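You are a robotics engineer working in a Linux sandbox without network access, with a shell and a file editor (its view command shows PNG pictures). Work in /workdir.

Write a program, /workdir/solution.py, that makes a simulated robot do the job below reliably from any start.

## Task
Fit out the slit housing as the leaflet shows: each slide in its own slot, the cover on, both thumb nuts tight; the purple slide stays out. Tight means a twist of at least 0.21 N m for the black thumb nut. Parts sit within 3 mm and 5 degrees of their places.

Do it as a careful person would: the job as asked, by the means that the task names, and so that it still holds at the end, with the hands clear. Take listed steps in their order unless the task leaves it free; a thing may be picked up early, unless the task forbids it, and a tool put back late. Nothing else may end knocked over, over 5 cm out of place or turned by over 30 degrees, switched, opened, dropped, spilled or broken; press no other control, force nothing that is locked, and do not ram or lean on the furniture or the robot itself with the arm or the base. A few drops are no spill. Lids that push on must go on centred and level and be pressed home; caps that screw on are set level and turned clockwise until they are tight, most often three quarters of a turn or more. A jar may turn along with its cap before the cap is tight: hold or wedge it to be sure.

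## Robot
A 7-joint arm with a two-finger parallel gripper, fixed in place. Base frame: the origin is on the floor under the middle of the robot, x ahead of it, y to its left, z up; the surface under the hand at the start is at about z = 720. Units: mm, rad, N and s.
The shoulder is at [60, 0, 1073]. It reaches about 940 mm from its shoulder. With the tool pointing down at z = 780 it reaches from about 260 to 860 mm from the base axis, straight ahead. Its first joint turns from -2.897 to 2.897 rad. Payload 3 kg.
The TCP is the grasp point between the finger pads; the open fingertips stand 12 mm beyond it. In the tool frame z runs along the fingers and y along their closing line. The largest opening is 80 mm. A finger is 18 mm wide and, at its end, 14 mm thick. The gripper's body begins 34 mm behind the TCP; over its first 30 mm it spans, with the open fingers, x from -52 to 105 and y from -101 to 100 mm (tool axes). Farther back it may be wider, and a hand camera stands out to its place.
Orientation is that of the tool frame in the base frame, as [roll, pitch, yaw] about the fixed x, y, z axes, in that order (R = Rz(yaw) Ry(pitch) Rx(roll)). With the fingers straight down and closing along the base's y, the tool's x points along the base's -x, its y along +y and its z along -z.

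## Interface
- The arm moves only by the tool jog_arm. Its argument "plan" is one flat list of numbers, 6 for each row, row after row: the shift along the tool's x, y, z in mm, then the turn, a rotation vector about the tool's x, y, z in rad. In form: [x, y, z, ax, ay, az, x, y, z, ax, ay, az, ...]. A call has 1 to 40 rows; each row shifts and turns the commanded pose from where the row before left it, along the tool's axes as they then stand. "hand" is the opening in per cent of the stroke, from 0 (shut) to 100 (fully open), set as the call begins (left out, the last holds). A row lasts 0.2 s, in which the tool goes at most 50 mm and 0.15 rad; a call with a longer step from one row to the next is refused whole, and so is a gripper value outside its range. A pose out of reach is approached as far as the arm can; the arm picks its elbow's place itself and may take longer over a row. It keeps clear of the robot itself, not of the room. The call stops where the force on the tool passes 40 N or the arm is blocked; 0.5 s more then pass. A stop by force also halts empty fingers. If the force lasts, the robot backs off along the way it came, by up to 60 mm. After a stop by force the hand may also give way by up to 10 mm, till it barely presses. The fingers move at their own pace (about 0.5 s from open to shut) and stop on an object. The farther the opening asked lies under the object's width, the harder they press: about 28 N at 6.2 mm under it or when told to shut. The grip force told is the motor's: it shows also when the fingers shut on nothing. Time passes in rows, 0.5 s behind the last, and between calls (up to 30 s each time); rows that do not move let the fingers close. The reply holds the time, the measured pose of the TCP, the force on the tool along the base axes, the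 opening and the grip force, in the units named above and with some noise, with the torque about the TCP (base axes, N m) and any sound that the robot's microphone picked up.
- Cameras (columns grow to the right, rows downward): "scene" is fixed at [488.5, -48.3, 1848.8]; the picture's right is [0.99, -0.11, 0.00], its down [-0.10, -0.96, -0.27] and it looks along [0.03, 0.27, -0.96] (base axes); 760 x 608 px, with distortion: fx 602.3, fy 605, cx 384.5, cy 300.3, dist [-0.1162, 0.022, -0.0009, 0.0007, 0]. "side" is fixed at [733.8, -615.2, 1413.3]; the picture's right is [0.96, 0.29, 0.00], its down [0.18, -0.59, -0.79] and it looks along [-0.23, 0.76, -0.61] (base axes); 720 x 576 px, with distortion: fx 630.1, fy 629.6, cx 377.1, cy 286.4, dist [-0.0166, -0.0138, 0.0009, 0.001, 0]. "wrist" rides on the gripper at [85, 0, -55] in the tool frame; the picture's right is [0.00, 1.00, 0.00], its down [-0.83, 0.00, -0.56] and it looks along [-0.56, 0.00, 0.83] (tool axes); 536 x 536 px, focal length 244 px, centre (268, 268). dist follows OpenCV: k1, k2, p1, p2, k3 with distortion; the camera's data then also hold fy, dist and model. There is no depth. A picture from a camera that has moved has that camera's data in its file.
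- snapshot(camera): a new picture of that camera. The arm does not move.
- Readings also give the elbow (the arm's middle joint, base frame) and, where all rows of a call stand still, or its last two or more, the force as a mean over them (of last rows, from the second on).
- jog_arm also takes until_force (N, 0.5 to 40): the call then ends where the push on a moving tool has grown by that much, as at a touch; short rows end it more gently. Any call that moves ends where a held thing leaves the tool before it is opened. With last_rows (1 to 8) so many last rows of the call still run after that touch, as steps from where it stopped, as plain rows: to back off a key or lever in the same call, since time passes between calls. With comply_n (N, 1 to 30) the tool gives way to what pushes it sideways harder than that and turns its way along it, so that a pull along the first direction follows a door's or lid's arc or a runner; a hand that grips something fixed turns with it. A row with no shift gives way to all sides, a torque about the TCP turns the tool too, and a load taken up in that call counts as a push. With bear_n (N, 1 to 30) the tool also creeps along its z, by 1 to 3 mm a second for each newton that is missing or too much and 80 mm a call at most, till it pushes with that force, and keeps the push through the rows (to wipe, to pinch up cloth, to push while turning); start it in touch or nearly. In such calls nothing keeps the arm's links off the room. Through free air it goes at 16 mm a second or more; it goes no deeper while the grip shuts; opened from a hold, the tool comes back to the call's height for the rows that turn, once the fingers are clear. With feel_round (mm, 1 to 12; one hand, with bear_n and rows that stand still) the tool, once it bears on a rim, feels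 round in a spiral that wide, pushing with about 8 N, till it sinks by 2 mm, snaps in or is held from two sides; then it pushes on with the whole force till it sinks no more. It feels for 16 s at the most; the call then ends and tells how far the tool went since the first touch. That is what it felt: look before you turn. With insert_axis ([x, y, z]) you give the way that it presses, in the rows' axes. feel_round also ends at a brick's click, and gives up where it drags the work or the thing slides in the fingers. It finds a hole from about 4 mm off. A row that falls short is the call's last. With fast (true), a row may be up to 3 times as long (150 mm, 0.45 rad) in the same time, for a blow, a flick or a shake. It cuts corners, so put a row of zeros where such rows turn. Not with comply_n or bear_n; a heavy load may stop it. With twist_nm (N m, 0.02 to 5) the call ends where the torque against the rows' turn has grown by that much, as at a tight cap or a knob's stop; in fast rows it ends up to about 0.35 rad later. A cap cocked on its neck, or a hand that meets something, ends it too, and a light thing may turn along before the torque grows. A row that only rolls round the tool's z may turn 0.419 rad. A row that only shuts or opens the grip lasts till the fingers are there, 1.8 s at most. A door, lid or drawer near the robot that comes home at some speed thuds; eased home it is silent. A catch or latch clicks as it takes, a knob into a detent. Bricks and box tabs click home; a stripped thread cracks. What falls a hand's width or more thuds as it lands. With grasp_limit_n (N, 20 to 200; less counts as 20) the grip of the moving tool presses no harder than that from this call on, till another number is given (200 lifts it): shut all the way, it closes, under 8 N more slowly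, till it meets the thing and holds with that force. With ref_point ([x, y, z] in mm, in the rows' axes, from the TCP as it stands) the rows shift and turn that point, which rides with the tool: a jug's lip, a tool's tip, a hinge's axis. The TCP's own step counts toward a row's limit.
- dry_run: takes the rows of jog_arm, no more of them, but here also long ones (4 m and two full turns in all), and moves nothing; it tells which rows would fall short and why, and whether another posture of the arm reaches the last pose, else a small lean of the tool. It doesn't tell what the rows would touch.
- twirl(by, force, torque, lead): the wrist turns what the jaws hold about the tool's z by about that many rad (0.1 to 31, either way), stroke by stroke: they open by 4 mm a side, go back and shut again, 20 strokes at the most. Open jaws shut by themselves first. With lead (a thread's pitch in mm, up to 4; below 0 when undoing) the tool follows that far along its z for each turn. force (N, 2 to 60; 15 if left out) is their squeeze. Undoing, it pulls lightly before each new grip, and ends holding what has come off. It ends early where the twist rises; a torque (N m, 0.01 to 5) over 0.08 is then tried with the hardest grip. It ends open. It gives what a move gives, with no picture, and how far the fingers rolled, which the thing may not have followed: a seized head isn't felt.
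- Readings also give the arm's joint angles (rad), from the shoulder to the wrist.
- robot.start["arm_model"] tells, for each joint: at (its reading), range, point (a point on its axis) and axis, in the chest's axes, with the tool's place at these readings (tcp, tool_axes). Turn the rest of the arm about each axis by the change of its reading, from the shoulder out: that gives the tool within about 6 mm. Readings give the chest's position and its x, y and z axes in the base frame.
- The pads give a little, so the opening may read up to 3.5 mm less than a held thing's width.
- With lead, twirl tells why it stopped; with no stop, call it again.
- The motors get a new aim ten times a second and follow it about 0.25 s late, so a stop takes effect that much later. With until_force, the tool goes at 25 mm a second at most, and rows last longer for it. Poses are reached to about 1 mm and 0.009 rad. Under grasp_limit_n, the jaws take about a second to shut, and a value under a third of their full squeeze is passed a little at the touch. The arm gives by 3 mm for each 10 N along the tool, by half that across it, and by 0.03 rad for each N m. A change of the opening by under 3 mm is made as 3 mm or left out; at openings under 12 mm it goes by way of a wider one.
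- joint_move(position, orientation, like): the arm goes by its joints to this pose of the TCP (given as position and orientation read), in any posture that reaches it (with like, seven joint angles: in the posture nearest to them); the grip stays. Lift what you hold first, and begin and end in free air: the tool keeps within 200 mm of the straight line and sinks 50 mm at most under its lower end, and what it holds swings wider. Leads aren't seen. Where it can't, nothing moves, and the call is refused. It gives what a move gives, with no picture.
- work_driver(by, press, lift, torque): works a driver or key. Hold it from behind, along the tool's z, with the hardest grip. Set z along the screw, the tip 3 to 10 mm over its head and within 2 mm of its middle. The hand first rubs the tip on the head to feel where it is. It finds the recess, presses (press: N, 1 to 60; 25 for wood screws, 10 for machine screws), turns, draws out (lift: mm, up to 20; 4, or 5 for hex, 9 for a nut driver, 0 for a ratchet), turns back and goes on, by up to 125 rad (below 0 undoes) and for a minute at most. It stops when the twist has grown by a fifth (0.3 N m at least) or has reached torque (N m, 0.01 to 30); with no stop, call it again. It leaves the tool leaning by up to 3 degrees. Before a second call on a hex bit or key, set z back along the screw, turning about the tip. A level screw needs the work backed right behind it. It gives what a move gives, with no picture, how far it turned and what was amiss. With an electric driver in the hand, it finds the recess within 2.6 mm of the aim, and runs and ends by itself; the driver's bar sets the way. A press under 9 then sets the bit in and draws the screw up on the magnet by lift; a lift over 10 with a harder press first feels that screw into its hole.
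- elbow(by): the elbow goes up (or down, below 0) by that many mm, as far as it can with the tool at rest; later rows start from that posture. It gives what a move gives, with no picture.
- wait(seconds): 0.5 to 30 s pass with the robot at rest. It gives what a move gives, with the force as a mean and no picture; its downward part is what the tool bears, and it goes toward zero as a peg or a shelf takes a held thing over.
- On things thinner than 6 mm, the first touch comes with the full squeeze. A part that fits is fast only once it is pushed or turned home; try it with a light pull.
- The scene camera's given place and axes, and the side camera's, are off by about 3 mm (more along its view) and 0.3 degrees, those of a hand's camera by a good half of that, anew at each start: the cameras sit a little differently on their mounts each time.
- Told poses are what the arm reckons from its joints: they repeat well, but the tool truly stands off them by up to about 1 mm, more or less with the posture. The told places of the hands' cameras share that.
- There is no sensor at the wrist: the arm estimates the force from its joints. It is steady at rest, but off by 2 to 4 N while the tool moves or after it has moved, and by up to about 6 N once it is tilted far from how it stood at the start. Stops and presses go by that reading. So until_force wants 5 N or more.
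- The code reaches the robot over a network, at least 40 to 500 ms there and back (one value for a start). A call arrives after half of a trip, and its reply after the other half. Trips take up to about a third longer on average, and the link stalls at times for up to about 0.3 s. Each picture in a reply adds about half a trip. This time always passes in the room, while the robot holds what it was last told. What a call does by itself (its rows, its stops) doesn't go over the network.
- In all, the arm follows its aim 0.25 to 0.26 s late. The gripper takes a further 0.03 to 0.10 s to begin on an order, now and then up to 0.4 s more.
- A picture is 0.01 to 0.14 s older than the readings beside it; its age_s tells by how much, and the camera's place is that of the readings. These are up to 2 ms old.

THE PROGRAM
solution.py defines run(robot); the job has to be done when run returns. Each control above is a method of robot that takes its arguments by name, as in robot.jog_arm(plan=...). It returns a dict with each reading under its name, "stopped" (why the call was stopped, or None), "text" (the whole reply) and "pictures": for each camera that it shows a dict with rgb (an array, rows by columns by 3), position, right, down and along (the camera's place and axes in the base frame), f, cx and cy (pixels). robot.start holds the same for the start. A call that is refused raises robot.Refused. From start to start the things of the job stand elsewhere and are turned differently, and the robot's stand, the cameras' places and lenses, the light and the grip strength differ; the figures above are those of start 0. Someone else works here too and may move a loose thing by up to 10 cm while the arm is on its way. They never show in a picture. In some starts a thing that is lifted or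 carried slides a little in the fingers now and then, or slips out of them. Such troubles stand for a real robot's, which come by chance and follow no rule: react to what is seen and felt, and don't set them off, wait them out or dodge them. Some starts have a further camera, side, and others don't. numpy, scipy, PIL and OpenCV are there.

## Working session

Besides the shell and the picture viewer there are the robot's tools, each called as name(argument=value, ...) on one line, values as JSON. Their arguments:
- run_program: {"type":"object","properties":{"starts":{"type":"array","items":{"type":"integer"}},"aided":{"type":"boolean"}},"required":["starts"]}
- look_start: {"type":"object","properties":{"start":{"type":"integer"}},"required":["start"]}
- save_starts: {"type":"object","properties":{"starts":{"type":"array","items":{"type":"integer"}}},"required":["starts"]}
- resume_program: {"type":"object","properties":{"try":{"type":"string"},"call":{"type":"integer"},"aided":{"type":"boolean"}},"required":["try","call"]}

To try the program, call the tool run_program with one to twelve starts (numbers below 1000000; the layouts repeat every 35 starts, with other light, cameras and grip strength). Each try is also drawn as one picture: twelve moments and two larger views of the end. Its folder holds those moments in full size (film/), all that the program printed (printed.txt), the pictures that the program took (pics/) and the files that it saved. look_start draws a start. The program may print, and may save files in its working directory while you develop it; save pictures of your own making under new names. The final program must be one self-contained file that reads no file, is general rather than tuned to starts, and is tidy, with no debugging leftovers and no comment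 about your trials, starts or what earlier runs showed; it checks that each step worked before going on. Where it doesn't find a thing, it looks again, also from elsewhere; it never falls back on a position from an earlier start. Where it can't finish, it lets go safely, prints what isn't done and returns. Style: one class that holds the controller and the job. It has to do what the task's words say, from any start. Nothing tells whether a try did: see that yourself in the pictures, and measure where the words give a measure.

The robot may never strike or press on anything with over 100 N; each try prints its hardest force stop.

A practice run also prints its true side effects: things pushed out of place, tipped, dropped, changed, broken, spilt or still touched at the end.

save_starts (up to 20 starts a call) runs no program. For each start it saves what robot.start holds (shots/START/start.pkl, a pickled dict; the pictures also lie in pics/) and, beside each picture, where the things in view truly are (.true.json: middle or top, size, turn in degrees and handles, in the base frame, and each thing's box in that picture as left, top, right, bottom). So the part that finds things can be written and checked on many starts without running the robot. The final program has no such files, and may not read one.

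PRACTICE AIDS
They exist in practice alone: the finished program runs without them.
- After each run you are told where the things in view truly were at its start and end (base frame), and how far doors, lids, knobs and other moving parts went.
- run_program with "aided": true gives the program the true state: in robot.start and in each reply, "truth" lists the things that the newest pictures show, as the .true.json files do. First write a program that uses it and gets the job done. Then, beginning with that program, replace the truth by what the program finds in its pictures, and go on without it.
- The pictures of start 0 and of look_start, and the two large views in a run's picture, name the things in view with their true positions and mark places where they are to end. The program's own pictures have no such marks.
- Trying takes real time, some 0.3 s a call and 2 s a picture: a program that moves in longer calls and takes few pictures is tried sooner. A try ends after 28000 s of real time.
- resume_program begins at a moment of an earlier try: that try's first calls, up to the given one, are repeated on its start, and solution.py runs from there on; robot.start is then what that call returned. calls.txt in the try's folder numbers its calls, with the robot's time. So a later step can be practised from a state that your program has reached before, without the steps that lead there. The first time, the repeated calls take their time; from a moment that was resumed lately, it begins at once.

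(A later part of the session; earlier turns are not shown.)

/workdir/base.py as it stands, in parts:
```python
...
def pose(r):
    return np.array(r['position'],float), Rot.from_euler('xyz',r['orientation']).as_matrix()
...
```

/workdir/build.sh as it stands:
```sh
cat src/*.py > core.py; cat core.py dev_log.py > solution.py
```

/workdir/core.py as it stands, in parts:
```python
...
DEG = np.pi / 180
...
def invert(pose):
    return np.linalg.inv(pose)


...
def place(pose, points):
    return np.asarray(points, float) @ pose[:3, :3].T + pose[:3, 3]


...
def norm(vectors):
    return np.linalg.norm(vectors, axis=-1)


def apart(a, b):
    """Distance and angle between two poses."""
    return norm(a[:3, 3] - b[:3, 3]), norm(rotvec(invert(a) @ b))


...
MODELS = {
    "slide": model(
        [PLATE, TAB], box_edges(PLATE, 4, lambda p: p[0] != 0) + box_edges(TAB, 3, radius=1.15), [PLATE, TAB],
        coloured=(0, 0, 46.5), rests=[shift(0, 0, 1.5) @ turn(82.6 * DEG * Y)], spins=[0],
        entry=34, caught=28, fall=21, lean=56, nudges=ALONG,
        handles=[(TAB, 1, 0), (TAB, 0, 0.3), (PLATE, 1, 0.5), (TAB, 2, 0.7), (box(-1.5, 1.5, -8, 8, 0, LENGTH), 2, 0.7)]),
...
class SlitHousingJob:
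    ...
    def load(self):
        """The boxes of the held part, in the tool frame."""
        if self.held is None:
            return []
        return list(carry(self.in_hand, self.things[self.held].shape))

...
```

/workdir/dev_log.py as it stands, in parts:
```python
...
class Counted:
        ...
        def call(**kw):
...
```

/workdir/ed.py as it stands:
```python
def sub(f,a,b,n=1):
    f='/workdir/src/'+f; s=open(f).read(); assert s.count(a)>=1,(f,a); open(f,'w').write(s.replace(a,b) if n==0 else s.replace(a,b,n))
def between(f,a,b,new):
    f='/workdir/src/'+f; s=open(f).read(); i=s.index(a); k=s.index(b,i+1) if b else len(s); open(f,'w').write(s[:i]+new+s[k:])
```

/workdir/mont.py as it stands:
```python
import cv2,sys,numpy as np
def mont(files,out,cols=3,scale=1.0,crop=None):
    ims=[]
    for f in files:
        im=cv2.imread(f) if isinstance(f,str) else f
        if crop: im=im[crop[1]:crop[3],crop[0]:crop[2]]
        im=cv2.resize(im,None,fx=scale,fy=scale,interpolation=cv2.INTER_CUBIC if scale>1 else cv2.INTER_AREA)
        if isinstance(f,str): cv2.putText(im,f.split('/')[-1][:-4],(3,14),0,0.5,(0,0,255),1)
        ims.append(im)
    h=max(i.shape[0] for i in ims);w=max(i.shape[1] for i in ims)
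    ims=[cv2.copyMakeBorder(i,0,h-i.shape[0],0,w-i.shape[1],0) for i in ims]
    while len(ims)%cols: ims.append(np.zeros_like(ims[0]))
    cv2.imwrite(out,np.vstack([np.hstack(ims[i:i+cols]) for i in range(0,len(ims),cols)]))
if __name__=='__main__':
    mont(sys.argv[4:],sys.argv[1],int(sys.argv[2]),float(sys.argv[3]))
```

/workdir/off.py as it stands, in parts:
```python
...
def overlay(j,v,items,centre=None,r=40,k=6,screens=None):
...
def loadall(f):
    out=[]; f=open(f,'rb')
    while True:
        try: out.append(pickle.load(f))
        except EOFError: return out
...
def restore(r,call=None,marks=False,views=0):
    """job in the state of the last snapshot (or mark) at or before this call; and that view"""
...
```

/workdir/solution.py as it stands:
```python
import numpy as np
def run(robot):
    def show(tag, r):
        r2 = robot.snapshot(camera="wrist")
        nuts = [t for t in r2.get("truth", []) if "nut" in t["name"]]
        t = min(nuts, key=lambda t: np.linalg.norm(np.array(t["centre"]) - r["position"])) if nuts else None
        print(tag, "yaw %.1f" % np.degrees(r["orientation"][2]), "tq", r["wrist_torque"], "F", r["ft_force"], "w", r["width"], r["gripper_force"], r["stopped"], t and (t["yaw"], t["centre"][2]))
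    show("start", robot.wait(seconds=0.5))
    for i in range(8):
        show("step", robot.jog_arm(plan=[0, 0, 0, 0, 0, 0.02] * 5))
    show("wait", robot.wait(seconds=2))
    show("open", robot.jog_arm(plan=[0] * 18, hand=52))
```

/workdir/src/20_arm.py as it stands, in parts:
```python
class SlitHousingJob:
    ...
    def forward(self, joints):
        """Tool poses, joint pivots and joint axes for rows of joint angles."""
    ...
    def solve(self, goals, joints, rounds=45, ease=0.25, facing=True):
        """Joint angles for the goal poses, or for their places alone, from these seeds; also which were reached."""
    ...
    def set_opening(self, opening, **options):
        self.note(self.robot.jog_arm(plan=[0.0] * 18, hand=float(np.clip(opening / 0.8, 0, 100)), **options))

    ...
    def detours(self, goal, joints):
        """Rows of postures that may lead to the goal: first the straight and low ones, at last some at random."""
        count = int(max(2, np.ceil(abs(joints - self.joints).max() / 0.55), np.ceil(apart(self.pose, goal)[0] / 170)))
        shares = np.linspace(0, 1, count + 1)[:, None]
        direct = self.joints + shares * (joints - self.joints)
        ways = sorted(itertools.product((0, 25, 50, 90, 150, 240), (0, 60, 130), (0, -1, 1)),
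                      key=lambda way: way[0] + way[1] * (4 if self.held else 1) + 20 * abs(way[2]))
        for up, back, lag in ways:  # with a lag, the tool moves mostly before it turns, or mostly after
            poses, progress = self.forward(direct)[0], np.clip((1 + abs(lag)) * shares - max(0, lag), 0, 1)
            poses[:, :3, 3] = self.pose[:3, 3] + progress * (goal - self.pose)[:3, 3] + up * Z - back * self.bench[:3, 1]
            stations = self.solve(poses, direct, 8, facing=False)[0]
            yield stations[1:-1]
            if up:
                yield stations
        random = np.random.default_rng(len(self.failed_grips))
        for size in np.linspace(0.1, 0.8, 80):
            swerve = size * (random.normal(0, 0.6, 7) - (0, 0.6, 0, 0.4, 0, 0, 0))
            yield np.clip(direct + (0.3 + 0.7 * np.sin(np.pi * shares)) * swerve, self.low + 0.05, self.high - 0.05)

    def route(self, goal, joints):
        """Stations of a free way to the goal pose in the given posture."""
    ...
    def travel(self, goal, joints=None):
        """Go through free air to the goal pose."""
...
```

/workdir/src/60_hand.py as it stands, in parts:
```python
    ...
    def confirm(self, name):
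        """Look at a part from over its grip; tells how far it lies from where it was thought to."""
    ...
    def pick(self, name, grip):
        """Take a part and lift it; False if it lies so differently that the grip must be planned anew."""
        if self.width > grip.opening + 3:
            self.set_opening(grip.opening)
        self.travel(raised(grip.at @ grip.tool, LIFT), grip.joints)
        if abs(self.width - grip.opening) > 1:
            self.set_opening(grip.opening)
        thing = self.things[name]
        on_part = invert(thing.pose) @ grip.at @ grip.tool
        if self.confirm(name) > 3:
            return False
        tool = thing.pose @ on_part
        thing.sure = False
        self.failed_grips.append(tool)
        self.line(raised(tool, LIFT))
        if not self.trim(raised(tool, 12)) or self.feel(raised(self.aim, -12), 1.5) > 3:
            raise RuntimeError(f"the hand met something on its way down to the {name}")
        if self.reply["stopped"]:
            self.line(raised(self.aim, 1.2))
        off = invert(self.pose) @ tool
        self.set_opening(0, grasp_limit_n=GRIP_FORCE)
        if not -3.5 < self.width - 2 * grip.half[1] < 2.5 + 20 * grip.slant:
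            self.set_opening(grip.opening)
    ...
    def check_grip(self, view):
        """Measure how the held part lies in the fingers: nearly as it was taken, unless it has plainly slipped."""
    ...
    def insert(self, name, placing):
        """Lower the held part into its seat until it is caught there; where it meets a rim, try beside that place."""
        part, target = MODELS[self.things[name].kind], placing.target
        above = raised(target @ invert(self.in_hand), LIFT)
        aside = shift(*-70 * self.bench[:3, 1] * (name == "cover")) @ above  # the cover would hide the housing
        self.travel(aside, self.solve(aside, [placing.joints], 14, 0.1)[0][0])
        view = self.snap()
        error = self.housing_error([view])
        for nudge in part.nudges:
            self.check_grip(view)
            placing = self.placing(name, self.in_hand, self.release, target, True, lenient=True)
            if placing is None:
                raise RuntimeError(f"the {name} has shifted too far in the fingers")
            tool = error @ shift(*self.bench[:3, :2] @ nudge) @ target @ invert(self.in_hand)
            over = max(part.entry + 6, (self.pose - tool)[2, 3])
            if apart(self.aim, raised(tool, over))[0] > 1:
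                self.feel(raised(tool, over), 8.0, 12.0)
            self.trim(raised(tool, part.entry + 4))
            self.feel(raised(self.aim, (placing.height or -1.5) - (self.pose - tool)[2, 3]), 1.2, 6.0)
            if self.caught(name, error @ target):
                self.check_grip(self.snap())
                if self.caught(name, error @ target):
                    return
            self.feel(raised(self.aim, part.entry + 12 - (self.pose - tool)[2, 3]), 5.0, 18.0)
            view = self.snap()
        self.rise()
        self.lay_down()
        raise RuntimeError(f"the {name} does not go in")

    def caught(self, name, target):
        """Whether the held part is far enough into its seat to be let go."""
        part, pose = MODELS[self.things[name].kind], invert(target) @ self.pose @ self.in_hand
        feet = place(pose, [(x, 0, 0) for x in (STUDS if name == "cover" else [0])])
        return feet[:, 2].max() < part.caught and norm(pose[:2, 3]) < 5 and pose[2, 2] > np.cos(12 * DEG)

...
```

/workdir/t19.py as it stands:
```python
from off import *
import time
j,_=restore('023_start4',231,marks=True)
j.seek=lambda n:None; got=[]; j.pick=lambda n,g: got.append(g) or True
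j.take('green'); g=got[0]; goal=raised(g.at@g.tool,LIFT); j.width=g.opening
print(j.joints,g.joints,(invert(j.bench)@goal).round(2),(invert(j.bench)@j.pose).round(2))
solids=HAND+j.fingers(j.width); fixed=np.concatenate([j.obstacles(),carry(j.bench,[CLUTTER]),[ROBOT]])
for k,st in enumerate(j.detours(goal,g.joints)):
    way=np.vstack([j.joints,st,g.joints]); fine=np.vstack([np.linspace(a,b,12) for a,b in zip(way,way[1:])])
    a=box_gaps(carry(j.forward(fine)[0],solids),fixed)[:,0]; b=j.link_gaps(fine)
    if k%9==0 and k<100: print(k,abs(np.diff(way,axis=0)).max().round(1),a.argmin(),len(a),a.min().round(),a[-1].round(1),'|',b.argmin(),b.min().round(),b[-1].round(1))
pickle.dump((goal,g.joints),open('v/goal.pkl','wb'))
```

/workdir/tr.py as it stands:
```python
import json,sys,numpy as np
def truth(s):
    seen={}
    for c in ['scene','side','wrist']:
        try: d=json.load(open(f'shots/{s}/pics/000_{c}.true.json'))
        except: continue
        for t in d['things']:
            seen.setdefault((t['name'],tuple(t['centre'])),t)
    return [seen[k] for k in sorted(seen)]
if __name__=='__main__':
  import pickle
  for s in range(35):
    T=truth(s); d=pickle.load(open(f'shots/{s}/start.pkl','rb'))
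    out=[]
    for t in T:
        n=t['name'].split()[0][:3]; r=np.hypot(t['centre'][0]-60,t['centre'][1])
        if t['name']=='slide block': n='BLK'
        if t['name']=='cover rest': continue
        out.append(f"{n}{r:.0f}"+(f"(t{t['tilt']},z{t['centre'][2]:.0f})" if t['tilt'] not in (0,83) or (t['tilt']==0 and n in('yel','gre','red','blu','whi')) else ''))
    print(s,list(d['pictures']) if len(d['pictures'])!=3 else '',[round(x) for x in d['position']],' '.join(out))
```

resume_program(try="023_start8", call=538, aided=true)

```text
start 8: the program ran to its end; ended at 1144 s after 22 calls; force stops 0; side effects: none; picture: runs/025_start8/film.png
truly, at the start (base frame, mm): yellow attenuator slide middle [182.0, 533.0, 728.0], turned 94.0 degrees; green nickel filter slide middle [193.0, 475.0, 725.0], turned 5.0 degrees; red divergence slit slide middle [308.0, 663.0, 729.0], turned -143.0 degrees; blue beam mask slide middle [-37.0, 776.0, 725.0], turned 43.0 degrees; white scatter slit slide middle [293.0, 534.0, 727.0], turned 90.0 degrees; brass foil cassette middle [-71.0, 692.0, 749.0], turned -160.0 degrees; brass foil cassette middle [17.0, 692.0, 749.0], turned -93.0 degrees; slotted cover middle [594.0, 644.0, 737.0], turned 104.0 degrees; black thumb nut middle [406.0, 517.0, 733.0], turned -62.0 degrees; black thumb nut middle [439.0, 629.0, 733.0], turned -160.0 degrees; cover rest middle [594.0, 644.0, 727.0], turned 14.0 degrees; leaflet middle [260.0, 789.0, 853.0], turned 0.0 degrees
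truly, at the end (base frame, mm): yellow attenuator slide middle [182.0, 595.0, 766.0], turned 180.0 degrees; green nickel filter slide middle [206.0, 595.0, 766.0], turned -180.0 degrees; red divergence slit slide middle [230.0, 595.0, 766.0], turned 180.0 degrees; blue beam mask slide middle [254.0, 595.0, 766.0], turned 180.0 degrees; white scatter slit slide middle [278.0, 594.0, 766.0], turned 180.0 degrees; brass foil cassette middle [149.0, 595.0, 766.0], turned -180.0 degrees; brass foil cassette middle [311.0, 595.0, 766.0], turned 0.0 degrees; slotted cover middle [229.0, 595.0, 773.0], turned 180.0 degrees; black thumb nut middle [406.0, 517.0, 733.0], turned -62.0 degrees; black thumb nut middle [102.0, 595.0, 789.0], turned -171.0 degrees; slide block middle [-75.0, 595.0, 736.0], turned 0.0 degrees; purple pinhole slide middle [-91.0, 595.0, 759.0], turned 0.0 degrees; leaflet middle [259.0, 796.0, 853.0], turned 1.0 degrees
start yaw -167.1 tq [0.24, -0.06, -0.13] F [0.8, -1.9, 1.6] w 27.3 24.8 None (-170.0, 789.0)
step yaw -172.7 tq [0.24, -0.03, -0.08] F [0.3, -1.5, -0.2] w 27.3 24.9 None (-171.0, 789.0)
step yaw -178.6 tq [0.1, -0.02, -0.12] F [0.2, -2.0, 0.2] w 27.0 23.8 None (-171.0, 789.0)
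step yaw 175.6 tq [-0.02, 0.08, -0.07] F [3.0, -2.6, 0.6] w 26.7 22.8 None (-171.0, 789.0)
step yaw 170.4 tq [-0.02, 0.23, 0.24] F [3.5, -3.6, 0.4] w 27.0 23.1 None (-171.0, 789.0)
step yaw 164.5 tq [0.25, 0.11, 0.11] F [2.1, -5.5, 0.3] w 27.3 24.5 None (-171.0, 789.0)
step yaw 158.6 tq [0.42, -0.05, -0.04] F [1.8, -5.0, -0.9] w 27.3 25.0 None (-171.0, 789.0)
step yaw 152.6 tq [0.26, 0.12, -0.01] F [1.8, -3.8, -2.0] w 27.3 24.4 None (-171.0, 789.0)
step yaw 146.7 tq [0.04, 0.16, -0.12] F [0.5, -4.3, -2.1] w 26.7 23.6 None (-171.0, 789.0)
wait yaw 146.5 tq [-0.21, 0.21, -0.25] F [-0.8, -5.1, -2.1] w 26.7 23.1 None (-171.0, 789.0)
open yaw 146.5 tq [-0.08, 0.16, -0.12] F [1.6, -0.7, -2.1] w 41.9 0.0 None (-171.0, 789.0)
```

```bash
cd /workdir && python3 - <<'E'
from ed import *
between('20_arm.py','        ways = sorted(itertools.product((0, 25','        random = np.random','''        sides = (0, 0), (0, -90), (0, 90), (-90, 0), (90, 0)
        ways = sorted(itertools.product((0, 25, 50, 90, 150, 240), (0, 60, 130), (0, -1, 1), sides),
                      key=lambda way: way[0] + way[1] * (4 if self.held else 1) + 20 * abs(way[2]) + 80 * any(way[3]))
        for up, back, lag, side in ways:  # with a lag, the tool moves mostly before it turns, or mostly after
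            poses, progress = self.forward(direct)[0], np.clip((1 + abs(lag)) * shares - max(0, lag), 0, 1)
            swerve = up * Z - back * self.bench[:3, 1] + np.outer(np.linspace(*side, count + 1), self.bench[:3, 0])
            poses[:, :3, 3] = self.pose[:3, 3] + progress * (goal - self.pose)[:3, 3] + swerve
            stations = self.solve(poses, direct, 8, facing=False)[0]
            yield stations[1:-1]
            if up or any(side):
                yield stations
''')
sub('60_hand.py','''        if self.width > grip.opening + 3:
            self.set_opening(grip.opening)
        self.travel(''','''        self.failed_grips.append(grip.at @ grip.tool)
        if self.width > grip.opening + 3:
            self.set_opening(grip.opening)
        self.travel(''')
sub('60_hand.py','''        if self.confirm(name) > 3:
            return False
''','''        if self.confirm(name) > 3:
            self.failed_grips.pop()
            return False
''')
sub('60_hand.py','''        self.failed_grips.append(tool)
''','')
sub('60_hand.py','''        for nudge in part.nudges:
            self.check_grip(view)
''','''        nudges, tried = list(part.nudges), self.in_hand
        for _ in part.nudges:
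            self.check_grip(view)
            if apart(tried, self.in_hand)[0] > 1.5:
                nudges, tried = list(part.nudges), self.in_hand
''')
sub('60_hand.py','@ nudge) @','@ nudges.pop(0)) @')
sub('60_hand.py','norm(pose[:2, 3]) < 5 and pose[2, 2] > np.cos(12 * DEG)','norm(pose[:2, 3]) < 9 and pose[2, 2] > np.cos(14 * DEG)')
E
sh build.sh; cat >> t19.py <<'E'
t=time.time(); R=j.route(goal,g.joints); print(time.time()-t,R and [place(invert(j.bench),p[:3,3]).round() for p,_ in R])
E
export OMP_NUM_THREADS=1 OPENBLAS_NUM_THREADS=1; python3 t19.py | tail -1
```

```text
0.175689697265625 [array([-139.,   10.,  197.]), array([-247.,  105.,  145.]), array([-355.,  201.,   94.]), array([-265.,  201.,   94.])]
```

run_program(starts=[4,2,3,9,11,13])

```text
start 4: the program ran to its end; ended at 2062 s after 1375 calls; force stops 1, the hardest at 40 N; side effects: op nut0 on the floor; picture: runs/026_start4/film.png
truly, at the start (base frame, mm): yellow attenuator slide middle [318.0, 607.0, 728.0], turned -135.0 degrees; green nickel filter slide middle [315.0, 802.0, 725.0], turned -59.0 degrees; red divergence slit slide middle [33.0, 722.0, 725.0], turned 109.0 degrees; blue beam mask slide middle [222.0, 780.0, 725.0], turned 124.0 degrees; white scatter slit slide middle [219.0, 528.0, 728.0], turned 10.0 degrees; brass foil cassette middle [159.0, 566.0, 749.0], turned 173.0 degrees; brass foil cassette middle [274.0, 680.0, 749.0], turned 11.0 degrees; slotted cover middle [682.0, 303.0, 737.0], turned 41.0 degrees; black thumb nut middle [502.0, 423.0, 733.0], turned 57.0 degrees; black thumb nut middle [405.0, 343.0, 733.0], turned 3.0 degrees; leaflet middle [529.0, 586.0, 853.0], turned -45.0 degrees; cover rest middle [682.0, 303.0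, 727.0], turned -49.0 degrees
truly, at the end (base frame, mm): yellow attenuator slide middle [337.0, 504.0, 766.0], turned 134.0 degrees; green nickel filter slide middle [354.0, 487.0, 766.0], turned -46.0 degrees; red divergence slit slide middle [371.0, 470.0, 766.0], turned -45.0 degrees; blue beam mask slide middle [388.0, 453.0, 766.0], turned 135.0 degrees; white scatter slit slide middle [405.0, 436.0, 766.0], turned 135.0 degrees; brass foil cassette middle [314.0, 528.0, 766.0], turned -45.0 degrees; brass foil cassette middle [429.0, 413.0, 766.0], turned 135.0 degrees; slotted cover middle [372.0, 469.0, 773.0], turned 135.0 degrees; black thumb nut middle [51.0, -719.0, 13.0], turned -48.0 degrees; black thumb nut middle [281.0, 561.0, 789.0], turned 17.0 degrees; leaflet middle [529.0, 586.0, 853.0], turned -45.0 degrees; purple pinhole slide middle [126.0, 715.0, 759.0], turned -44.0 degrees; slide block middle [138.0, 704.0, 736.0], turned -44.0 degrees
Setback: the fingers missed the green.
Setback: the fingers missed the green.
Setback: the fingers missed the green.
Setback: the cover slipped out of the fingers.
Setback: the first nut does not come free.
Setback: the second nut has shifted too far in the fingers.
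Setback: the second nut slipped out of the fingers.
Setback: the second nut slipped out of the fingers.
Setback: the second nut was not found.
Setback: the second nut was not found.
Setback: the second nut was not found.
Setback: the second nut was not found.
Setback: the second nut was not found.
Not done: second nut.

start 2: the program ran to its end; ended at 1428 s after 637 calls; force stops 0; side effects: none; picture: runs/026_start2/film.png
truly, at the start (base frame, mm): yellow attenuator slide middle [333.0, 243.0, 725.0], turned 74.0 degrees; green nickel filter slide middle [327.0, 362.0, 732.0], turned 45.0 degrees; red divergence slit slide middle [79.0, 611.0, 725.0], turned 96.0 degrees; blue beam mask slide middle [373.0, 662.0, 725.0], turned -157.0 degrees; white scatter slit slide middle [426.0, 191.0, 725.0], turned -123.0 degrees; brass foil cassette middle [268.0, 681.0, 749.0], turned 83.0 degrees; brass foil cassette middle [175.0, 505.0, 749.0], turned -125.0 degrees; slotted cover middle [672.0, 125.0, 737.0], turned 51.0 degrees; black thumb nut middle [831.0, 163.0, 733.0], turned -95.0 degrees; black thumb nut middle [502.0, 133.0, 733.0], turned 103.0 degrees; leaflet middle [553.0, 453.0, 853.0], turned -41.0 degrees; purple pinhole slide middle [215.0, 556.0, 759.0], turned -45.0 degrees; slide block middle [226.0, 544.0, 736.0], turned -45.0 degrees; cover rest middle [672.0, 125.0, 727.0], turned -39.0 degrees
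truly, at the end (base frame, mm): yellow attenuator slide middle [408.0, 362.0, 766.0], turned 135.0 degrees; green nickel filter slide middle [425.0, 345.0, 766.0], turned 135.0 degrees; red divergence slit slide middle [442.0, 329.0, 766.0], turned 135.0 degrees; blue beam mask slide middle [459.0, 312.0, 766.0], turned 135.0 degrees; white scatter slit slide middle [476.0, 295.0, 766.0], turned 135.0 degrees; brass foil cassette middle [500.0, 271.0, 766.0], turned 135.0 degrees; brass foil cassette middle [385.0, 386.0, 766.0], turned 135.0 degrees; slotted cover middle [441.0, 329.0, 773.0], turned 135.0 degrees; black thumb nut middle [532.0, 238.0, 789.0], turned -14.0 degrees; black thumb nut middle [351.0, 419.0, 789.0], turned 163.0 degrees; leaflet middle [553.0, 453.0, 853.0], turned -41.0 degrees; purple pinhole slide middle [215.0, 556.0, 759.0], turned -45.0 degrees; slide block middle [226.0, 544.0, 736.0], turned -45.0 degrees; cover rest middle [672.0, 125.0, 727.0], turned -39.0 degrees
The slit housing is fitted out.

start 3: the program ran to its end; ended at 2269 s after 1205 calls; force stops 0; side effects: none; picture: runs/026_start3/film.png
truly, at the start (base frame, mm): yellow attenuator slide middle [352.0, 240.0, 725.0], turned 140.0 degrees; green nickel filter slide middle [151.0, 388.0, 725.0], turned -61.0 degrees; red divergence slit slide middle [265.0, 584.0, 725.0], turned 27.0 degrees; blue beam mask slide middle [310.0, 303.0, 727.0], turned 45.0 degrees; white scatter slit slide middle [239.0, 320.0, 725.0], turned -90.0 degrees; brass foil cassette middle [38.0, 527.0, 749.0], turned 54.0 degrees; brass foil cassette middle [359.0, 585.0, 749.0], turned -147.0 degrees; slotted cover middle [741.0, 107.0, 737.0],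 turned 56.0 degrees; black thumb nut middle [447.0, 169.0, 733.0], turned 111.0 degrees; black thumb nut middle [391.0, 194.0, 733.0], turned -48.0 degrees; purple pinhole slide middle [180.0, 520.0, 759.0], turned -45.0 degrees; slide block middle [191.0, 509.0, 736.0], turned -45.0 degrees
truly, at the end (base frame, mm): yellow attenuator slide middle [372.0, 327.0, 766.0], turned 135.0 degrees; green nickel filter slide middle [390.0, 310.0, 766.0], turned 135.0 degrees; red divergence slit slide middle [406.0, 293.0, 766.0], turned 135.0 degrees; blue beam mask slide middle [424.0, 276.0, 766.0], turned 135.0 degrees; white scatter slit slide middle [441.0, 260.0, 766.0], turned 135.0 degrees; brass foil cassette middle [350.0, 351.0, 766.0], turned -46.0 degrees; brass foil cassette middle [464.0, 236.0, 766.0], turned -45.0 degrees; slotted cover middle [407.0, 293.0, 773.0], turned -45.0 degrees; black thumb nut middle [316.0, 384.0, 789.0], turned -115.0 degrees; black thumb nut middle [497.0, 203.0, 789.0], turned -176.0 degrees; leaflet middle [575.0, 399.0, 853.0], turned -49.0 degrees; purple pinhole slide middle [179.0, 520.0, 759.0], turned -45.0 degrees; slide block middle [191.0, 509.0, 736.0], turned -45.0 degrees
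Setback: the first cassette slipped out of the fingers.
Setback: there is no room to take the first cassette.
Setback: the hand met something on its way down to the first cassette.
Setback: the hand met something on its way down to the first cassette.
Setback: the hand met something on its way down to the first cassette.
Setback: the hand met something on its way down to the first cassette.
Setback: the hand met something on its way down to the first cassette.
Setback: the hand met something on its way down to the first cassette.
Setback: the red slipped out of the fingers.
Setback: the blue slipped out of the fingers.
Setback: the blue slipped out of the fingers.
Setback: the first nut slipped out of the fingers.
Setback: the second nut slipped out of the fingers.
The slit housing is fitted out.

start 9: the program ran to its end; ended at 1605 s after 582 calls; force stops 0; side effects: none; picture: runs/026_start9/film.png
truly, at the start (base frame, mm): yellow attenuator slide middle [384.0, 132.0, 725.0], turned -173.0 degrees; green nickel filter slide middle [359.0, 244.0, 728.0], turned 45.0 degrees; red divergence slit slide middle [69.0, 515.0, 725.0], turned 118.0 degrees; blue beam mask slide middle [253.0, 340.0, 725.0], turned 144.0 degrees; white scatter slit slide middle [402.0, 575.0, 725.0], turned 66.0 degrees; brass foil cassette middle [152.0, 621.0, 749.0], turned -11.0 degrees; brass foil cassette middle [306.0, 506.0, 749.0], turned -60.0 degrees; slotted cover middle [695.0, 58.0, 737.0], turned 54.0 degrees; black thumb nut middle [774.0, -41.0, 733.0], turned -23.0 degrees; black thumb nut middle [558.0, 57.0, 733.0], turned 93.0 degrees; purple pinhole slide middle [215.0, 485.0, 759.0], turned -45.0 degrees; slide block middle [226.0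, 474.0, 736.0], turned -45.0 degrees
truly, at the end (base frame, mm): yellow attenuator slide middle [408.0, 292.0, 766.0], turned 135.0 degrees; green nickel filter slide middle [425.0, 275.0, 766.0], turned 135.0 degrees; red divergence slit slide middle [442.0, 258.0, 766.0], turned 135.0 degrees; blue beam mask slide middle [459.0, 241.0, 766.0], turned 135.0 degrees; white scatter slit slide middle [476.0, 224.0, 766.0], turned 135.0 degrees; brass foil cassette middle [499.0, 200.0, 766.0], turned 135.0 degrees; brass foil cassette middle [384.0, 315.0, 766.0], turned 135.0 degrees; slotted cover middle [442.0, 258.0, 773.0], turned 135.0 degrees; black thumb nut middle [532.0, 168.0, 789.0], turned 84.0 degrees; black thumb nut middle [351.0, 349.0, 789.0], turned 126.0 degrees; leaflet middle [600.0, 374.0, 853.0], turned -45.0 degrees; purple pinhole slide middle [215.0, 485.0, 759.0], turned -45.0 degrees; slide block middle [226.0, 474.0, 736.0], turned -45.0 degrees; cover rest middle [695.0, 58.0, 727.0], turned -36.0 degrees
The slit housing is fitted out.

start 11: the program ran to its end; ended at 1480 s after 772 calls; force stops 0; side effects: none; picture: runs/026_start11/film.png
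truly, at the start (base frame, mm): yellow attenuator slide middle [6.0, 466.0, 725.0], turned 167.0 degrees; green nickel filter slide middle [253.0, 606.0, 728.0], turned -88.0 degrees; red divergence slit slide middle [392.0, 606.0, 727.0], turned -90.0 degrees; blue beam mask slide middle [239.0, 453.0, 725.0], turned 165.0 degrees; white scatter slit slide middle [372.0, 473.0, 725.0], turned 174.0 degrees; brass foil cassette middle [129.0, 737.0, 749.0], turned 6.0 degrees; brass foil cassette middle [136.0, 454.0, 749.0], turned -137.0 degrees; slotted cover middle [713.0, 564.0, 737.0], turned 98.0 degrees; black thumb nut middle [490.0, 485.0, 733.0], turned 70.0 degrees; black thumb nut middle [609.0, 490.0, 733.0], turned 12.0 degrees; purple pinhole slide middle [59.0, 545.0, 759.0], turned 0.0 degrees; slide block middle [75.0, 545.0, 736.0], turned 0.0 degrees; leaflet middle [410.0, 739.0, 853.0], turned 0.0 degrees
truly, at the end (base frame, mm): yellow attenuator slide middle [332.0, 545.0, 766.0], turned 0.0 degrees; green nickel filter slide middle [356.0, 545.0, 766.0], turned 0.0 degrees; red divergence slit slide middle [380.0, 544.0, 766.0], turned 179.0 degrees; blue beam mask slide middle [404.0, 545.0, 766.0], turned -180.0 degrees; white scatter slit slide middle [428.0, 544.0, 766.0], turned -180.0 degrees; brass foil cassette middle [461.0, 546.0, 766.0], turned 0.0 degrees; brass foil cassette middle [299.0, 546.0, 766.0], turned -180.0 degrees; slotted cover middle [380.0, 545.0, 773.0], turned -180.0 degrees; black thumb nut middle [252.0, 545.0, 789.0], turned 178.0 degrees; black thumb nut middle [508.0, 545.0, 789.0], turned 51.0 degrees; leaflet middle [410.0, 740.0, 853.0], turned 0.0 degrees; purple pinhole slide middle [59.0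, 545.0, 759.0], turned 0.0 degrees; slide block middle [75.0, 545.0, 736.0], turned 0.0 degrees; cover rest middle [713.0, 565.0, 727.0], turned 8.0 degrees
Setback: the red slipped out of the fingers.
Setback: the cover slipped out of the fingers.
Setback: the first nut slipped out of the fingers.
The slit housing is fitted out.

start 13: the program ran to its end; ended at 1351 s after 605 calls; force stops 0; side effects: none; picture: runs/026_start13/film.png
truly, at the start (base frame, mm): yellow attenuator slide middle [358.0, 356.0, 729.0], turned -69.0 degrees; green nickel filter slide middle [174.0, 572.0, 725.0], turned -148.0 degrees; red divergence slit slide middle [452.0, 227.0, 728.0], turned 45.0 degrees; blue beam mask slide middle [412.0, 448.0, 725.0], turned -65.0 degrees; white scatter slit slide middle [348.0, 277.0, 725.0], turned 8.0 degrees; brass foil cassette middle [435.0, 593.0, 749.0], turned -43.0 degrees; brass foil cassette middle [195.0, 434.0, 749.0], turned 18.0 degrees; slotted cover middle [813.0, 50.0, 737.0], turned 63.0 degrees; black thumb nut middle [646.0, 105.0, 733.0], turned 140.0 degrees; black thumb nut middle [555.0, 93.0, 733.0], turned -4.0 degrees; leaflet middle [671.0, 374.0, 853.0], turned -45.0 degrees
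truly, at the end (base frame, mm): yellow attenuator slide middle [478.0, 292.0, 766.0], turned -45.0 degrees; green nickel filter slide middle [496.0, 276.0, 766.0], turned -45.0 degrees; red divergence slit slide middle [513.0, 258.0, 766.0], turned 135.0 degrees; blue beam mask slide middle [529.0, 241.0, 766.0], turned 135.0 degrees; white scatter slit slide middle [547.0, 224.0, 766.0], turned 135.0 degrees; brass foil cassette middle [455.0, 316.0, 766.0], turned 135.0 degrees; brass foil cassette middle [570.0, 200.0, 766.0], turned -45.0 degrees; slotted cover middle [513.0, 258.0, 773.0], turned 135.0 degrees; black thumb nut middle [603.0, 168.0, 789.0], turned -102.0 degrees; black thumb nut middle [422.0, 349.0, 789.0], turned -16.0 degrees; leaflet middle [671.0, 374.0, 853.0], turned -45.0 degrees; purple pinhole slide middle [286.0, 485.0, 759.0], turned -45.0 degrees; slide block middle [297.0, 474.0, 736.0], turned -45.0 degrees
The slit housing is fitted out.
```

```bash
cd /workdir; python3 s.py 026
```

```text
026_start2 leaflet(-2.3,70.5,-0.0)4 fcas:w12> scas:w12> yell:w16L33v yell:w16L28>exxxx gree:w16L16v gree:w16L28>e red:w16L38>e blue:w16L33S24v blue:w16L28>e whit:w16L43>fxx cove:w54> fnut:w27> t19 t17 t5 R snut:w27> t19 t17 t2s r t3s r t5 r t4s r t5 R END 10 cpu 77s clock 1428s
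026_start3 leaflet(38.1,80.0,-0.0)-2 fcas:w12>f [51 first cassette slipped out of fingers] [63 there is no room to take first cassette] find:fcas=0.29@74 find:fcas=0.37@103 find:fcas=0.33@112 find:fcas=0.33@149 find:fcas=0.35@159 fcas:w59L5 [169 hand met something on its way down to first cass] find:fcas=0.38@201 find:fcas=0.37@210 fcas:w59L5 [217 hand met something on its way down to first cass] find:fcas=0.28@228 find:fcas=0.38@257 find:fcas=0.37@266 fcas:w59L5 [276 hand met something on its way down to first cass] find:fcas=0.35@287 fcas:w59L5 [294 hand met something on its way down to first cass] find:fcas=0.39@326 find:fcas=0.34@335 fcas:w59L5 [342 hand met something on its way down to first cass] find:fcas=0.30@353 find:fcas=0.41@382 find:fcas=0.28@391 find:fcas=0.35@428 find:fcas=0.36@438 fcas:w59L5 [448 hand met something on its way down to first cass] find:fcas=0.34@459 fcas:w59L5 fcas:w59L10v fcas:w16L40>f scas:w12> yell:w16L2v yell:w16L28>e gree:w16L53>f red:w16L2v red:w16L48>f [688 SOUND ['heard: thud']] [688 red slipped out of fingers] red:w12L24>fxxxxxx blue:w24L2 [799 blue slipped out of fingers] blue:w24L8 [828 blue slipped out of fingers] blue:w16L43>f whit:w16L38>f cove:w54> fnut:w27> [969 first nut slipped out of fingers] fnut:w27L26v fnut:w27> t19 t19s R snut:w27 [1087 second nut slipped out of fingers] snut:w27L27v snut:w27> t19 t19s r t1s R END 10 cpu 416s clock 2269s
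026_start4 fcas:w12> scas:w16> yell:w24L3v yell:w16L28>ex gree:w16L16S40 [191 fingers missed green] find:gree=0.00@210 gree:w16L16S16 [258 fingers missed green] find:gree=0.00@275 gree:w16L23S40 [318 fingers missed green] gree:w16L38S20v gree:w16L28>exxxxxxxx red:w24L7v red:w16L33>e blue:w16L12v blue:w16L28>e whit:w16L16v whit:w16L38>f cove:w54L15 [680 cover slipped out of fingers] cove:w54L10>fx fnut:w27> SITS0.11/0.45,None@773 SITS0.16/0.46,None@789 fnut:w27L3 [816 first nut does not come free] t19 t17 t2s r t5 R snut:w27> [926 second nut has shifted too far in fingers]v snut:w27 snut:w27 [951 second nut slipped out of fingers] snut:w27L38v snut:w27 [999 second nut slipped out of fingers] [1000 SOUND ['heard: thud, thud, thud, thud']] find:snut=0.10@1010 find:snut=0.25@1044 find:snut=0.19@1079 [1079 second nut was not found] find:snut=0.21@1112 find:snut=0.22@1147 [1147 second nut was not found] find:snut=0.08@1156 find:snut=0.23@1190 find:snut=0.17@1225 [1225 second nut was not found] find:snut=0.11@1234 find:snut=0.18@1268 find:snut=0.19@1303 [1303 second nut was not found] find:snut=0.14@1336 find:snut=0.28@1371 [1371 second nut was not found] END 9 cpu 184s clock 2062s
026_start9 fcas:w12> scas:w12> yell:w16L28>e gree:w16L55>f red:w16L53>f blue:w16L38>fx whit:w24L7v whit:w16L38>f cove:w54> fnut:w27> t19 t17 t2s r t3s r t0s r t5 r t5 r t5 R snut:w27>f t21 t17 t2s r t3s R END 10 cpu 64s clock 1604s
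026_start11 fcas:w12> scas:w16L8 scas:w16L8> yell:w16L48>f gree:w24L6v gree:w16L48>f red:w24L6 [222 SOUND ['heard: thud']] [222 red slipped out of fingers] red:w40L4S12v red:w16L48>fx blue:w16L43>fx whit:w24L7v whit:w16L43>fx cove:w54L35v cove:w54> [466 cover slipped out of fingers] find:cover=0.25@480 find:fnut=0.32@480 cove:w54L10>f fnut:w27L35v fnut:w27 [561 first nut slipped out of fingers] fnut:w27> t18 t17 t2s r t3s R snut:w27>fxxxxxx t18 t17 t3s R END 10 cpu 116s clock 1480s
026_start13 fcas:w12> scas:w12> yell:w16L13v? yell:w16L43>f gree:w16L48>f red:w16L53v red:w16L53>f blue:w24L5v blue:w16L48>fxx whit:w16L2v whit:w16L43>f cove:w54> fnut:w27>f t21 t17 t3s R snut:w27>x t19 t17 t5s R END 10 cpu 73s clock 1350s
```

```bash
cd /workdir && sed -n '/PICK fnut/,/second nut was not found/p' runs/026_start4/dev.txt | cut -c1-150 | head -70
```

```text
[740] PICK fnut (113.7,-68.1,23.8) w27 o41 lean0 cost0.3 slant0
[744]  confirm fnut 0.70/0.70 moved 0.0 [-0.  0. -0.]
[753]   grip 0.53/0.58 (-0.3,0.0,-0.3|-0.0,-0.0,0.0) 
[753] INSERT fnut lean0 cam-0.0 h0 cost0.0
[756]   housing 0.40/0.40 (0.0,-0.2,-0.0|0.0,-0.0,0.1)
[756]   grip 0.39/0.69 (-0.7,0.0,-0.4|-0.0,6.2,0.0) 
[761]   stop feel insert r 8: touch 809.5 -0.05
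[761]   caught True (-0.6,0.0,10.4|0.1,0.2,-0.1)
[762]   grip 0.61/0.61 (-0.3,0.0,-0.2|0.0,0.0,0.0) 
[762]   caught True (-0.4,0.0,10.7|0.1,0.2,-0.1)
[773]   housing 0.44/0.44 (1.1,-0.5,-0.1|0.0,0.0,0.0)
[773]  SITS fnut 0.11/0.45 None
[783]  find fnut 0.73 (-126.9,-0.4,62.2) t2
[783]  looked round (-127.3,-0.6,81.7)
[789]   housing 0.53/0.53 (1.1,-0.4,-0.0|0.0,0.0,-0.0)
[789]  SITS fnut 0.16/0.46 None
[799]  find fnut 0.74 (-126.9,-0.6,62.6) t3
[799]  looked round (-127.5,-0.2,77.1)
[799] PICK fnut (-127.8,-0.1,86.4) w27 o41 lean3 cost0.2 slant0
[806]  confirm fnut 0.65/0.65 moved 0.5 [-0.3  0.4 -0. ]
[814]   stop feel pick r 3: touch 806.4 0.02
[816] SETBACK the first nut does not come free
[851]  find fnut 0.72 (-128.6,-1.0,63.2) t2
[858]   housing 0.56/0.56 (1.2,-0.6,-0.1|0.0,0.0,-0.0)
[858]  SITS fnut 0.20/0.49 7.1
[863]   housing 0.86/0.86 (-0.0,-0.6,-0.3|-0.0,-0.0,-0.0)
[868]   twirl 31.0 19.199 7 798.8 43.4 None
[873]   twirl 21.5 16.755 6 797.1 43.4 None
[878]   twirl 5.0 1.85 3 801.3 42.6 the twist at the wrist rose to the torque asked for
[885]   resists False 0.04
[891]   twirl 5.0 4.992 5 801.1 41.3 None
[898]   stop resists new r 24: the torque grew by the amount asked 800.4 0.09
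[899]   resists True 0.04
[901]   tight True
[908]   housing 0.44/0.44 (-1.0,-0.4,-0.2|0.0,-0.0,0.0)
[908]  SITS fnut 0.61/0.61 -0.6
[908] PICK snut (126.2,61.0,24.5) w27 o41 lean0 cost0.4 slant0
[912]  confirm snut 0.69/0.69 moved 1.0 [-1.  -0.3 -0. ]
[921]   grip 0.59/0.64 (-0.4,-0.0,-0.2|0.0,-0.0,-0.0) 
[921] INSERT snut lean0 cam+0.0 h0 cost0.0
[926]   housing 0.84/0.84 (-0.6,0.1,-0.1|-0.0,0.0,-0.0)
[926]   grip 0.35/0.58 (6.4,-0.1,0.6|-0.0,-42.3,-0.0) 
[926] SETBACK the second nut has shifted too far in the fingers
[926]  layover snut (225.0,-30.0,-0.0) 1s
[931]   grip 0.53/0.58 (-0.1,-0.0,-0.1|0.0,-0.0,-0.0) 
[933]   stop feel lay_down r 11: touch 743.3 -0.02
[935]  laid down {'snut': ('(225.0,-30.0,-0.0)', np.True_)}
[935] PICK snut (225.0,-30.0,23.7) w27 o41 lean0 cost0.2 slant0
[938]  confirm snut 0.22/0.41 moved 12.8 [ 9.9 -8.2  0. ]
[938] PICK snut (237.8,-28.8,23.8) w27 o41 lean0 cost0.2 slant0
[941]  confirm snut 0.39/0.39 moved 0.5 [ 0.5  0.3 -0. ]
[950]   grip 0.36/0.50 (2.9,0.0,0.2|-0.0,-14.8,-0.0) 
[950]  layover snut (345.0,-105.0,0.0) 1s
[951]   stop travel lay_down the held thing left the tool 815.3 0.0
[951] SETBACK the second nut slipped out of the fingers
[962]  find snut 0.70 (191.6,-128.0,13.5) t90
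[962]  looked round (279.4,-55.1,86.3)
[962]  layover snut (345.0,-105.0,0.0) 1s
[962] PICK snut (199.5,-108.3,26.1) w27 o41 lean38 cost0.9 slant0
[966]  confirm snut 0.56/0.56 moved 1.8 [ 1.5 -0.2 -0. ]
[975]   grip 0.56/0.60 (0.3,0.0,0.5|-0.0,-0.0,0.0) 
[981]   grip 0.50/0.56 (0.0,-0.0,0.1|-0.0,0.0,0.0) 
[983]   stop feel lay_down r 12: touch 741.6 -0.03
[985]  laid down {'snut': ('(345.0,-105.0,0.0)', np.True_)}
[985] PICK snut (345.0,-105.0,23.7) w27 o41 lean0 cost0.2 slant0
[991]  confirm snut 0.67/0.67 moved 0.7 [-0.7 -0.1 -0. ]
[999]   stop feel pick r 15: the held thing left the tool 812.6 -0.12
[999] SETBACK the second nut slipped out of the fingers
[1000]   SOUND ['heard: thud, thud, thud, thud']
[1010]  find snut 0.10 (315.8,-239.4,33.4) t5
```

```bash
cd /workdir && for s in 3 4 11; do echo == $s; grep -B5 "slipped out" runs/026_start$s/dev.txt | grep -v "layover\|housing\|SITS\|^--" | cut -c1-130; done | grep -v "^\[9[2-9][0-9]\].*snut" | head -70
```

```text
== 3
[33] PICK fcas (-425.6,-95.2,48.8) w12 o26 lean0 cost0.1 slant0
[39]  confirm fcas 0.75/0.76 moved 1.5 [-0.3  0.4 -0. ]
[48]   grip 0.22/0.50 (-2.7,0.1,-1.1|-0.0,40.0,0.0) 
[48] INSERT fcas lean40 cam-0.6 h4 cost1.6
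[51]   stop travel insert the held thing left the tool 850.7 -0.01
[51] SETBACK the first cassette slipped out of the fingers
[678]  confirm red 0.73/0.73 moved 0.7 [ 0.3 -0.5  0. ]
[687]   grip 0.61/0.63 (-0.2,-0.1,-0.0|0.0,-0.0,-0.0) 
[687] INSERT red lean35 cam-0.6 h25 cost0.6
[688]   stop travel insert the held thing left the tool 933.0 -0.19
[688]   SOUND ['heard: thud']
[688] SETBACK the red slipped out of the fingers
[783] PICK blue (-57.5,-64.8,22.7) w24 o38 lean2 cost2.4 slant0
[791]  confirm blue 0.61/0.61 moved 0.7 [-0.2 -0.4 -0. ]
[799]   stop feel pick r 12: the held thing left the tool 797.2 -0.19
[799] SETBACK the blue slipped out of the fingers
[813] PICK blue (-62.9,-68.2,21.7) w24 o38 lean8 cost2.1 slant0
[818]  confirm blue 0.67/0.67 moved 1.0 [-0.7 -0.1 -0. ]
[824]   grip 0.55/0.60 (-0.1,-0.1,0.2|0.0,0.0,-0.0) 
[827]   grip 0.58/0.65 (-0.1,0.0,-0.4|0.0,-0.0,-0.0) 
[828]   stop feel lay_down r 12: the held thing left the tool 758.4 -0.05
[828] SETBACK the blue slipped out of the fingers
[958] PICK fnut (59.1,-81.0,23.8) w27 o41 lean0 cost0.6 slant0
[962]  confirm fnut 0.70/0.70 moved 0.4 [ 0.2  0.4 -0. ]
[968]   grip 0.47/0.54 (-0.2,-0.0,-0.5|0.0,-0.0,0.0) 
[968] INSERT fnut lean0 cam-0.0 h0 cost0.0
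[969]   stop travel insert the held thing left the tool 830.7 -0.05
[969] SETBACK the first nut slipped out of the fingers
[1073] PICK snut (89.8,-64.4,24.5) w27 o41 lean0 cost0.6 slant0
[1082]  confirm snut 0.44/0.48 moved 1.1 [-0.7 -0.8  0. ]
[1087]   stop feel pick r 11: the held thing left the tool 795.0 -0.09
[1087] SETBACK the second nut slipped out of the fingers
== 4
[666] PICK cove (338.5,99.8,27.0) w54 o68 lean15 cost0.8 slant0
[674]  confirm cove 0.81/0.81 moved 1.2 [0.2 0.8 0. ]
[680]   stop feel pick r 10: the held thing left the tool 790.0 -0.11
[680] SETBACK the cover slipped out of the fingers
[950]   grip 0.36/0.50 (2.9,0.0,0.2|-0.0,-14.8,-0.0) 
[951]   stop travel lay_down the held thing left the tool 815.3 0.0
[951] SETBACK the second nut slipped out of the fingers
[983]   stop feel lay_down r 12: touch 741.6 -0.03
[999]   stop feel pick r 15: the held thing left the tool 812.6 -0.12
[999] SETBACK the second nut slipped out of the fingers
== 11
[205] PICK red (29.0,59.7,23.0) w24 o38 lean6 cost1.7 slant0
[209]  confirm red 0.63/0.63 moved 0.8 [ 0.1  0.1 -0. ]
[217]   grip 0.71/0.78 (-0.4,-0.1,0.1|0.0,-0.0,0.0) 
[222]   stop travel lay_down the held thing left the tool 906.6 0.1
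[222]   SOUND ['heard: thud']
[222] SETBACK the red slipped out of the fingers
[459]   grip 0.61/0.64 (-0.0,-0.2,0.5|0.0,-0.1,0.0) 
[459] INSERT cove lean0 cam+0.0 h0 cost0.0
[465]   grip 0.60/0.62 (-0.0,0.0,-0.1|-0.0,0.2,-0.0) 
[466]   stop feel insert r 6: the held thing left the tool 856.9 0.09
[466] SETBACK the cover slipped out of the fingers
[544]   grip 0.50/0.52 (-0.3,-0.0,-0.1|0.0,-0.0,-0.0) 
[548]  laid down {'fnut': ('(75.0,-105.0,0.0)', np.True_)}
[548] PICK fnut (75.0,-105.0,23.7) w27 o41 lean0 cost0.2 slant0
[553]  confirm fnut 0.71/0.71 moved 0.3 [-0.2  0.2 -0. ]
[561]   stop feel pick r 6: the held thing left the tool 771.9 0.04
[561] SETBACK the first nut slipped out of the fingers
```

```bash
cd /workdir && export OMP_NUM_THREADS=1 OPENBLAS_NUM_THREADS=1; sh build.sh; cat > g2.py <<'E'
# g2.py run name call... : crops round a part's believed place (state after the next snapshot's fit is not applied)
from off import *
import sys
r,name=sys.argv[1],sys.argv[2]; ims=[]
for c in map(int,sys.argv[3:]):
    j,v=restore(r,c)
    if j.held: j.check_grip(v); P=v.tool@j.in_hand
    else: P=j.things[name].pose
    k=j.things[name].kind
    im=overlay(j,v,[(k,P)],place(P,MODELS[k].coloured),60,3); cv2.putText(im,str(v.call),(3,14),0,.5,(0,255,255)); ims.append(im)
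mont(ims,'v/a.png',4 if len(ims)>3 else len(ims))
E
python3 g2.py 026_start4 "second nut" 921 926 931 938 941 950; cp v/a.png v/b.png; python3 g2.py 026_start4 "first nut" 756 762 771 773; python3 - <<'E'
import cv2,numpy as np
a,b=cv2.imread('/workdir/v/b.png'),cv2.imread('/workdir/v/a.png'); print(a.shape,b.shape); cv2.imwrite('/workdir/v/a.png',np.vstack([a,b]))
E
```

```text
(720, 1440, 3) (360, 1440, 3)
```

View /workdir/v/a.png

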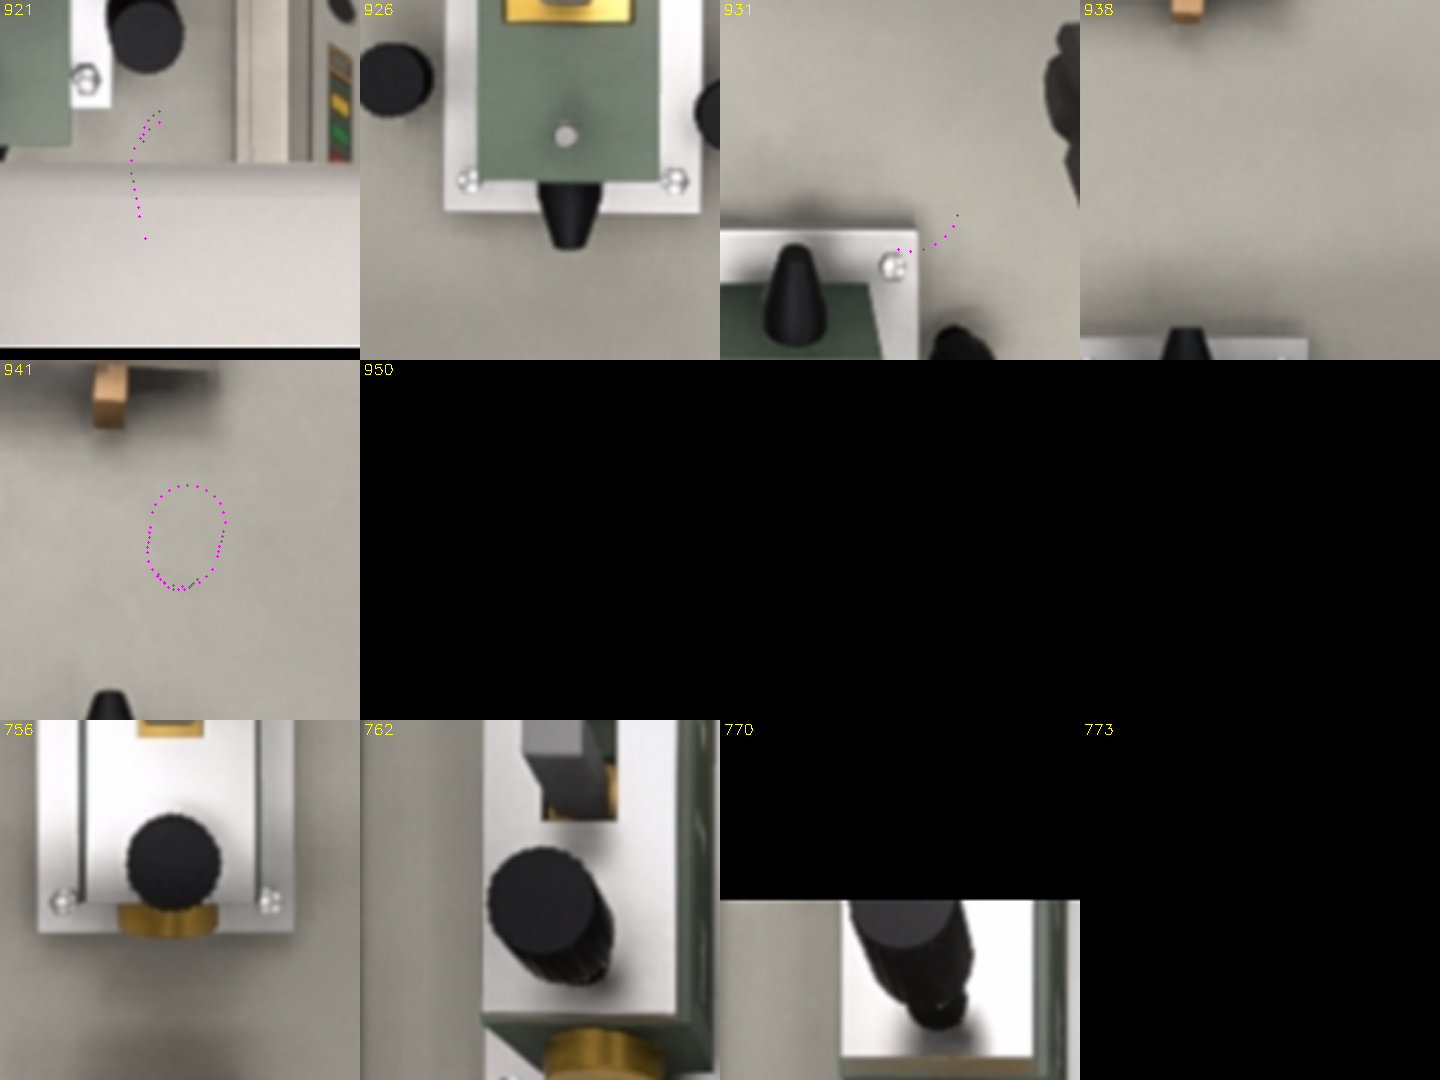

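```bash
cd /workdir && ls runs/026_start4/pics/*_wrist.png | wc -l; ls runs/026_start4/pics/ | grep wrist.png | awk 'NR%25==1' | tr '\n' ' '; python3 -c "
from off import *
S=loadall('runs/026_start4/states.pkl'); print(len(S))
fs=sorted(glob.glob('runs/026_start4/pics/*_wrist.json')); print(fs[-3:], json.load(open(fs[5])).keys())
"; du -sh runs; df -h /workdir | tail -1
```

```text
272
000_wrist.png 1035_wrist.png 1141_wrist.png 1230_wrist.png 1312_wrist.png 1398_wrist.png 241_wrist.png 369_wrist.png 527_wrist.png 715_wrist.png 851_wrist.png 271
['runs/026_start4/pics/985_wrist.json', 'runs/026_start4/pics/990_wrist.json', 'runs/026_start4/pics/997_wrist.json'] dict_keys(['position', 'right', 'down', 'along', 'f', 'cx', 'cy', 'age_s'])
1.5G	runs
/dev/vda        252G  3.1G   79G   4% /
```

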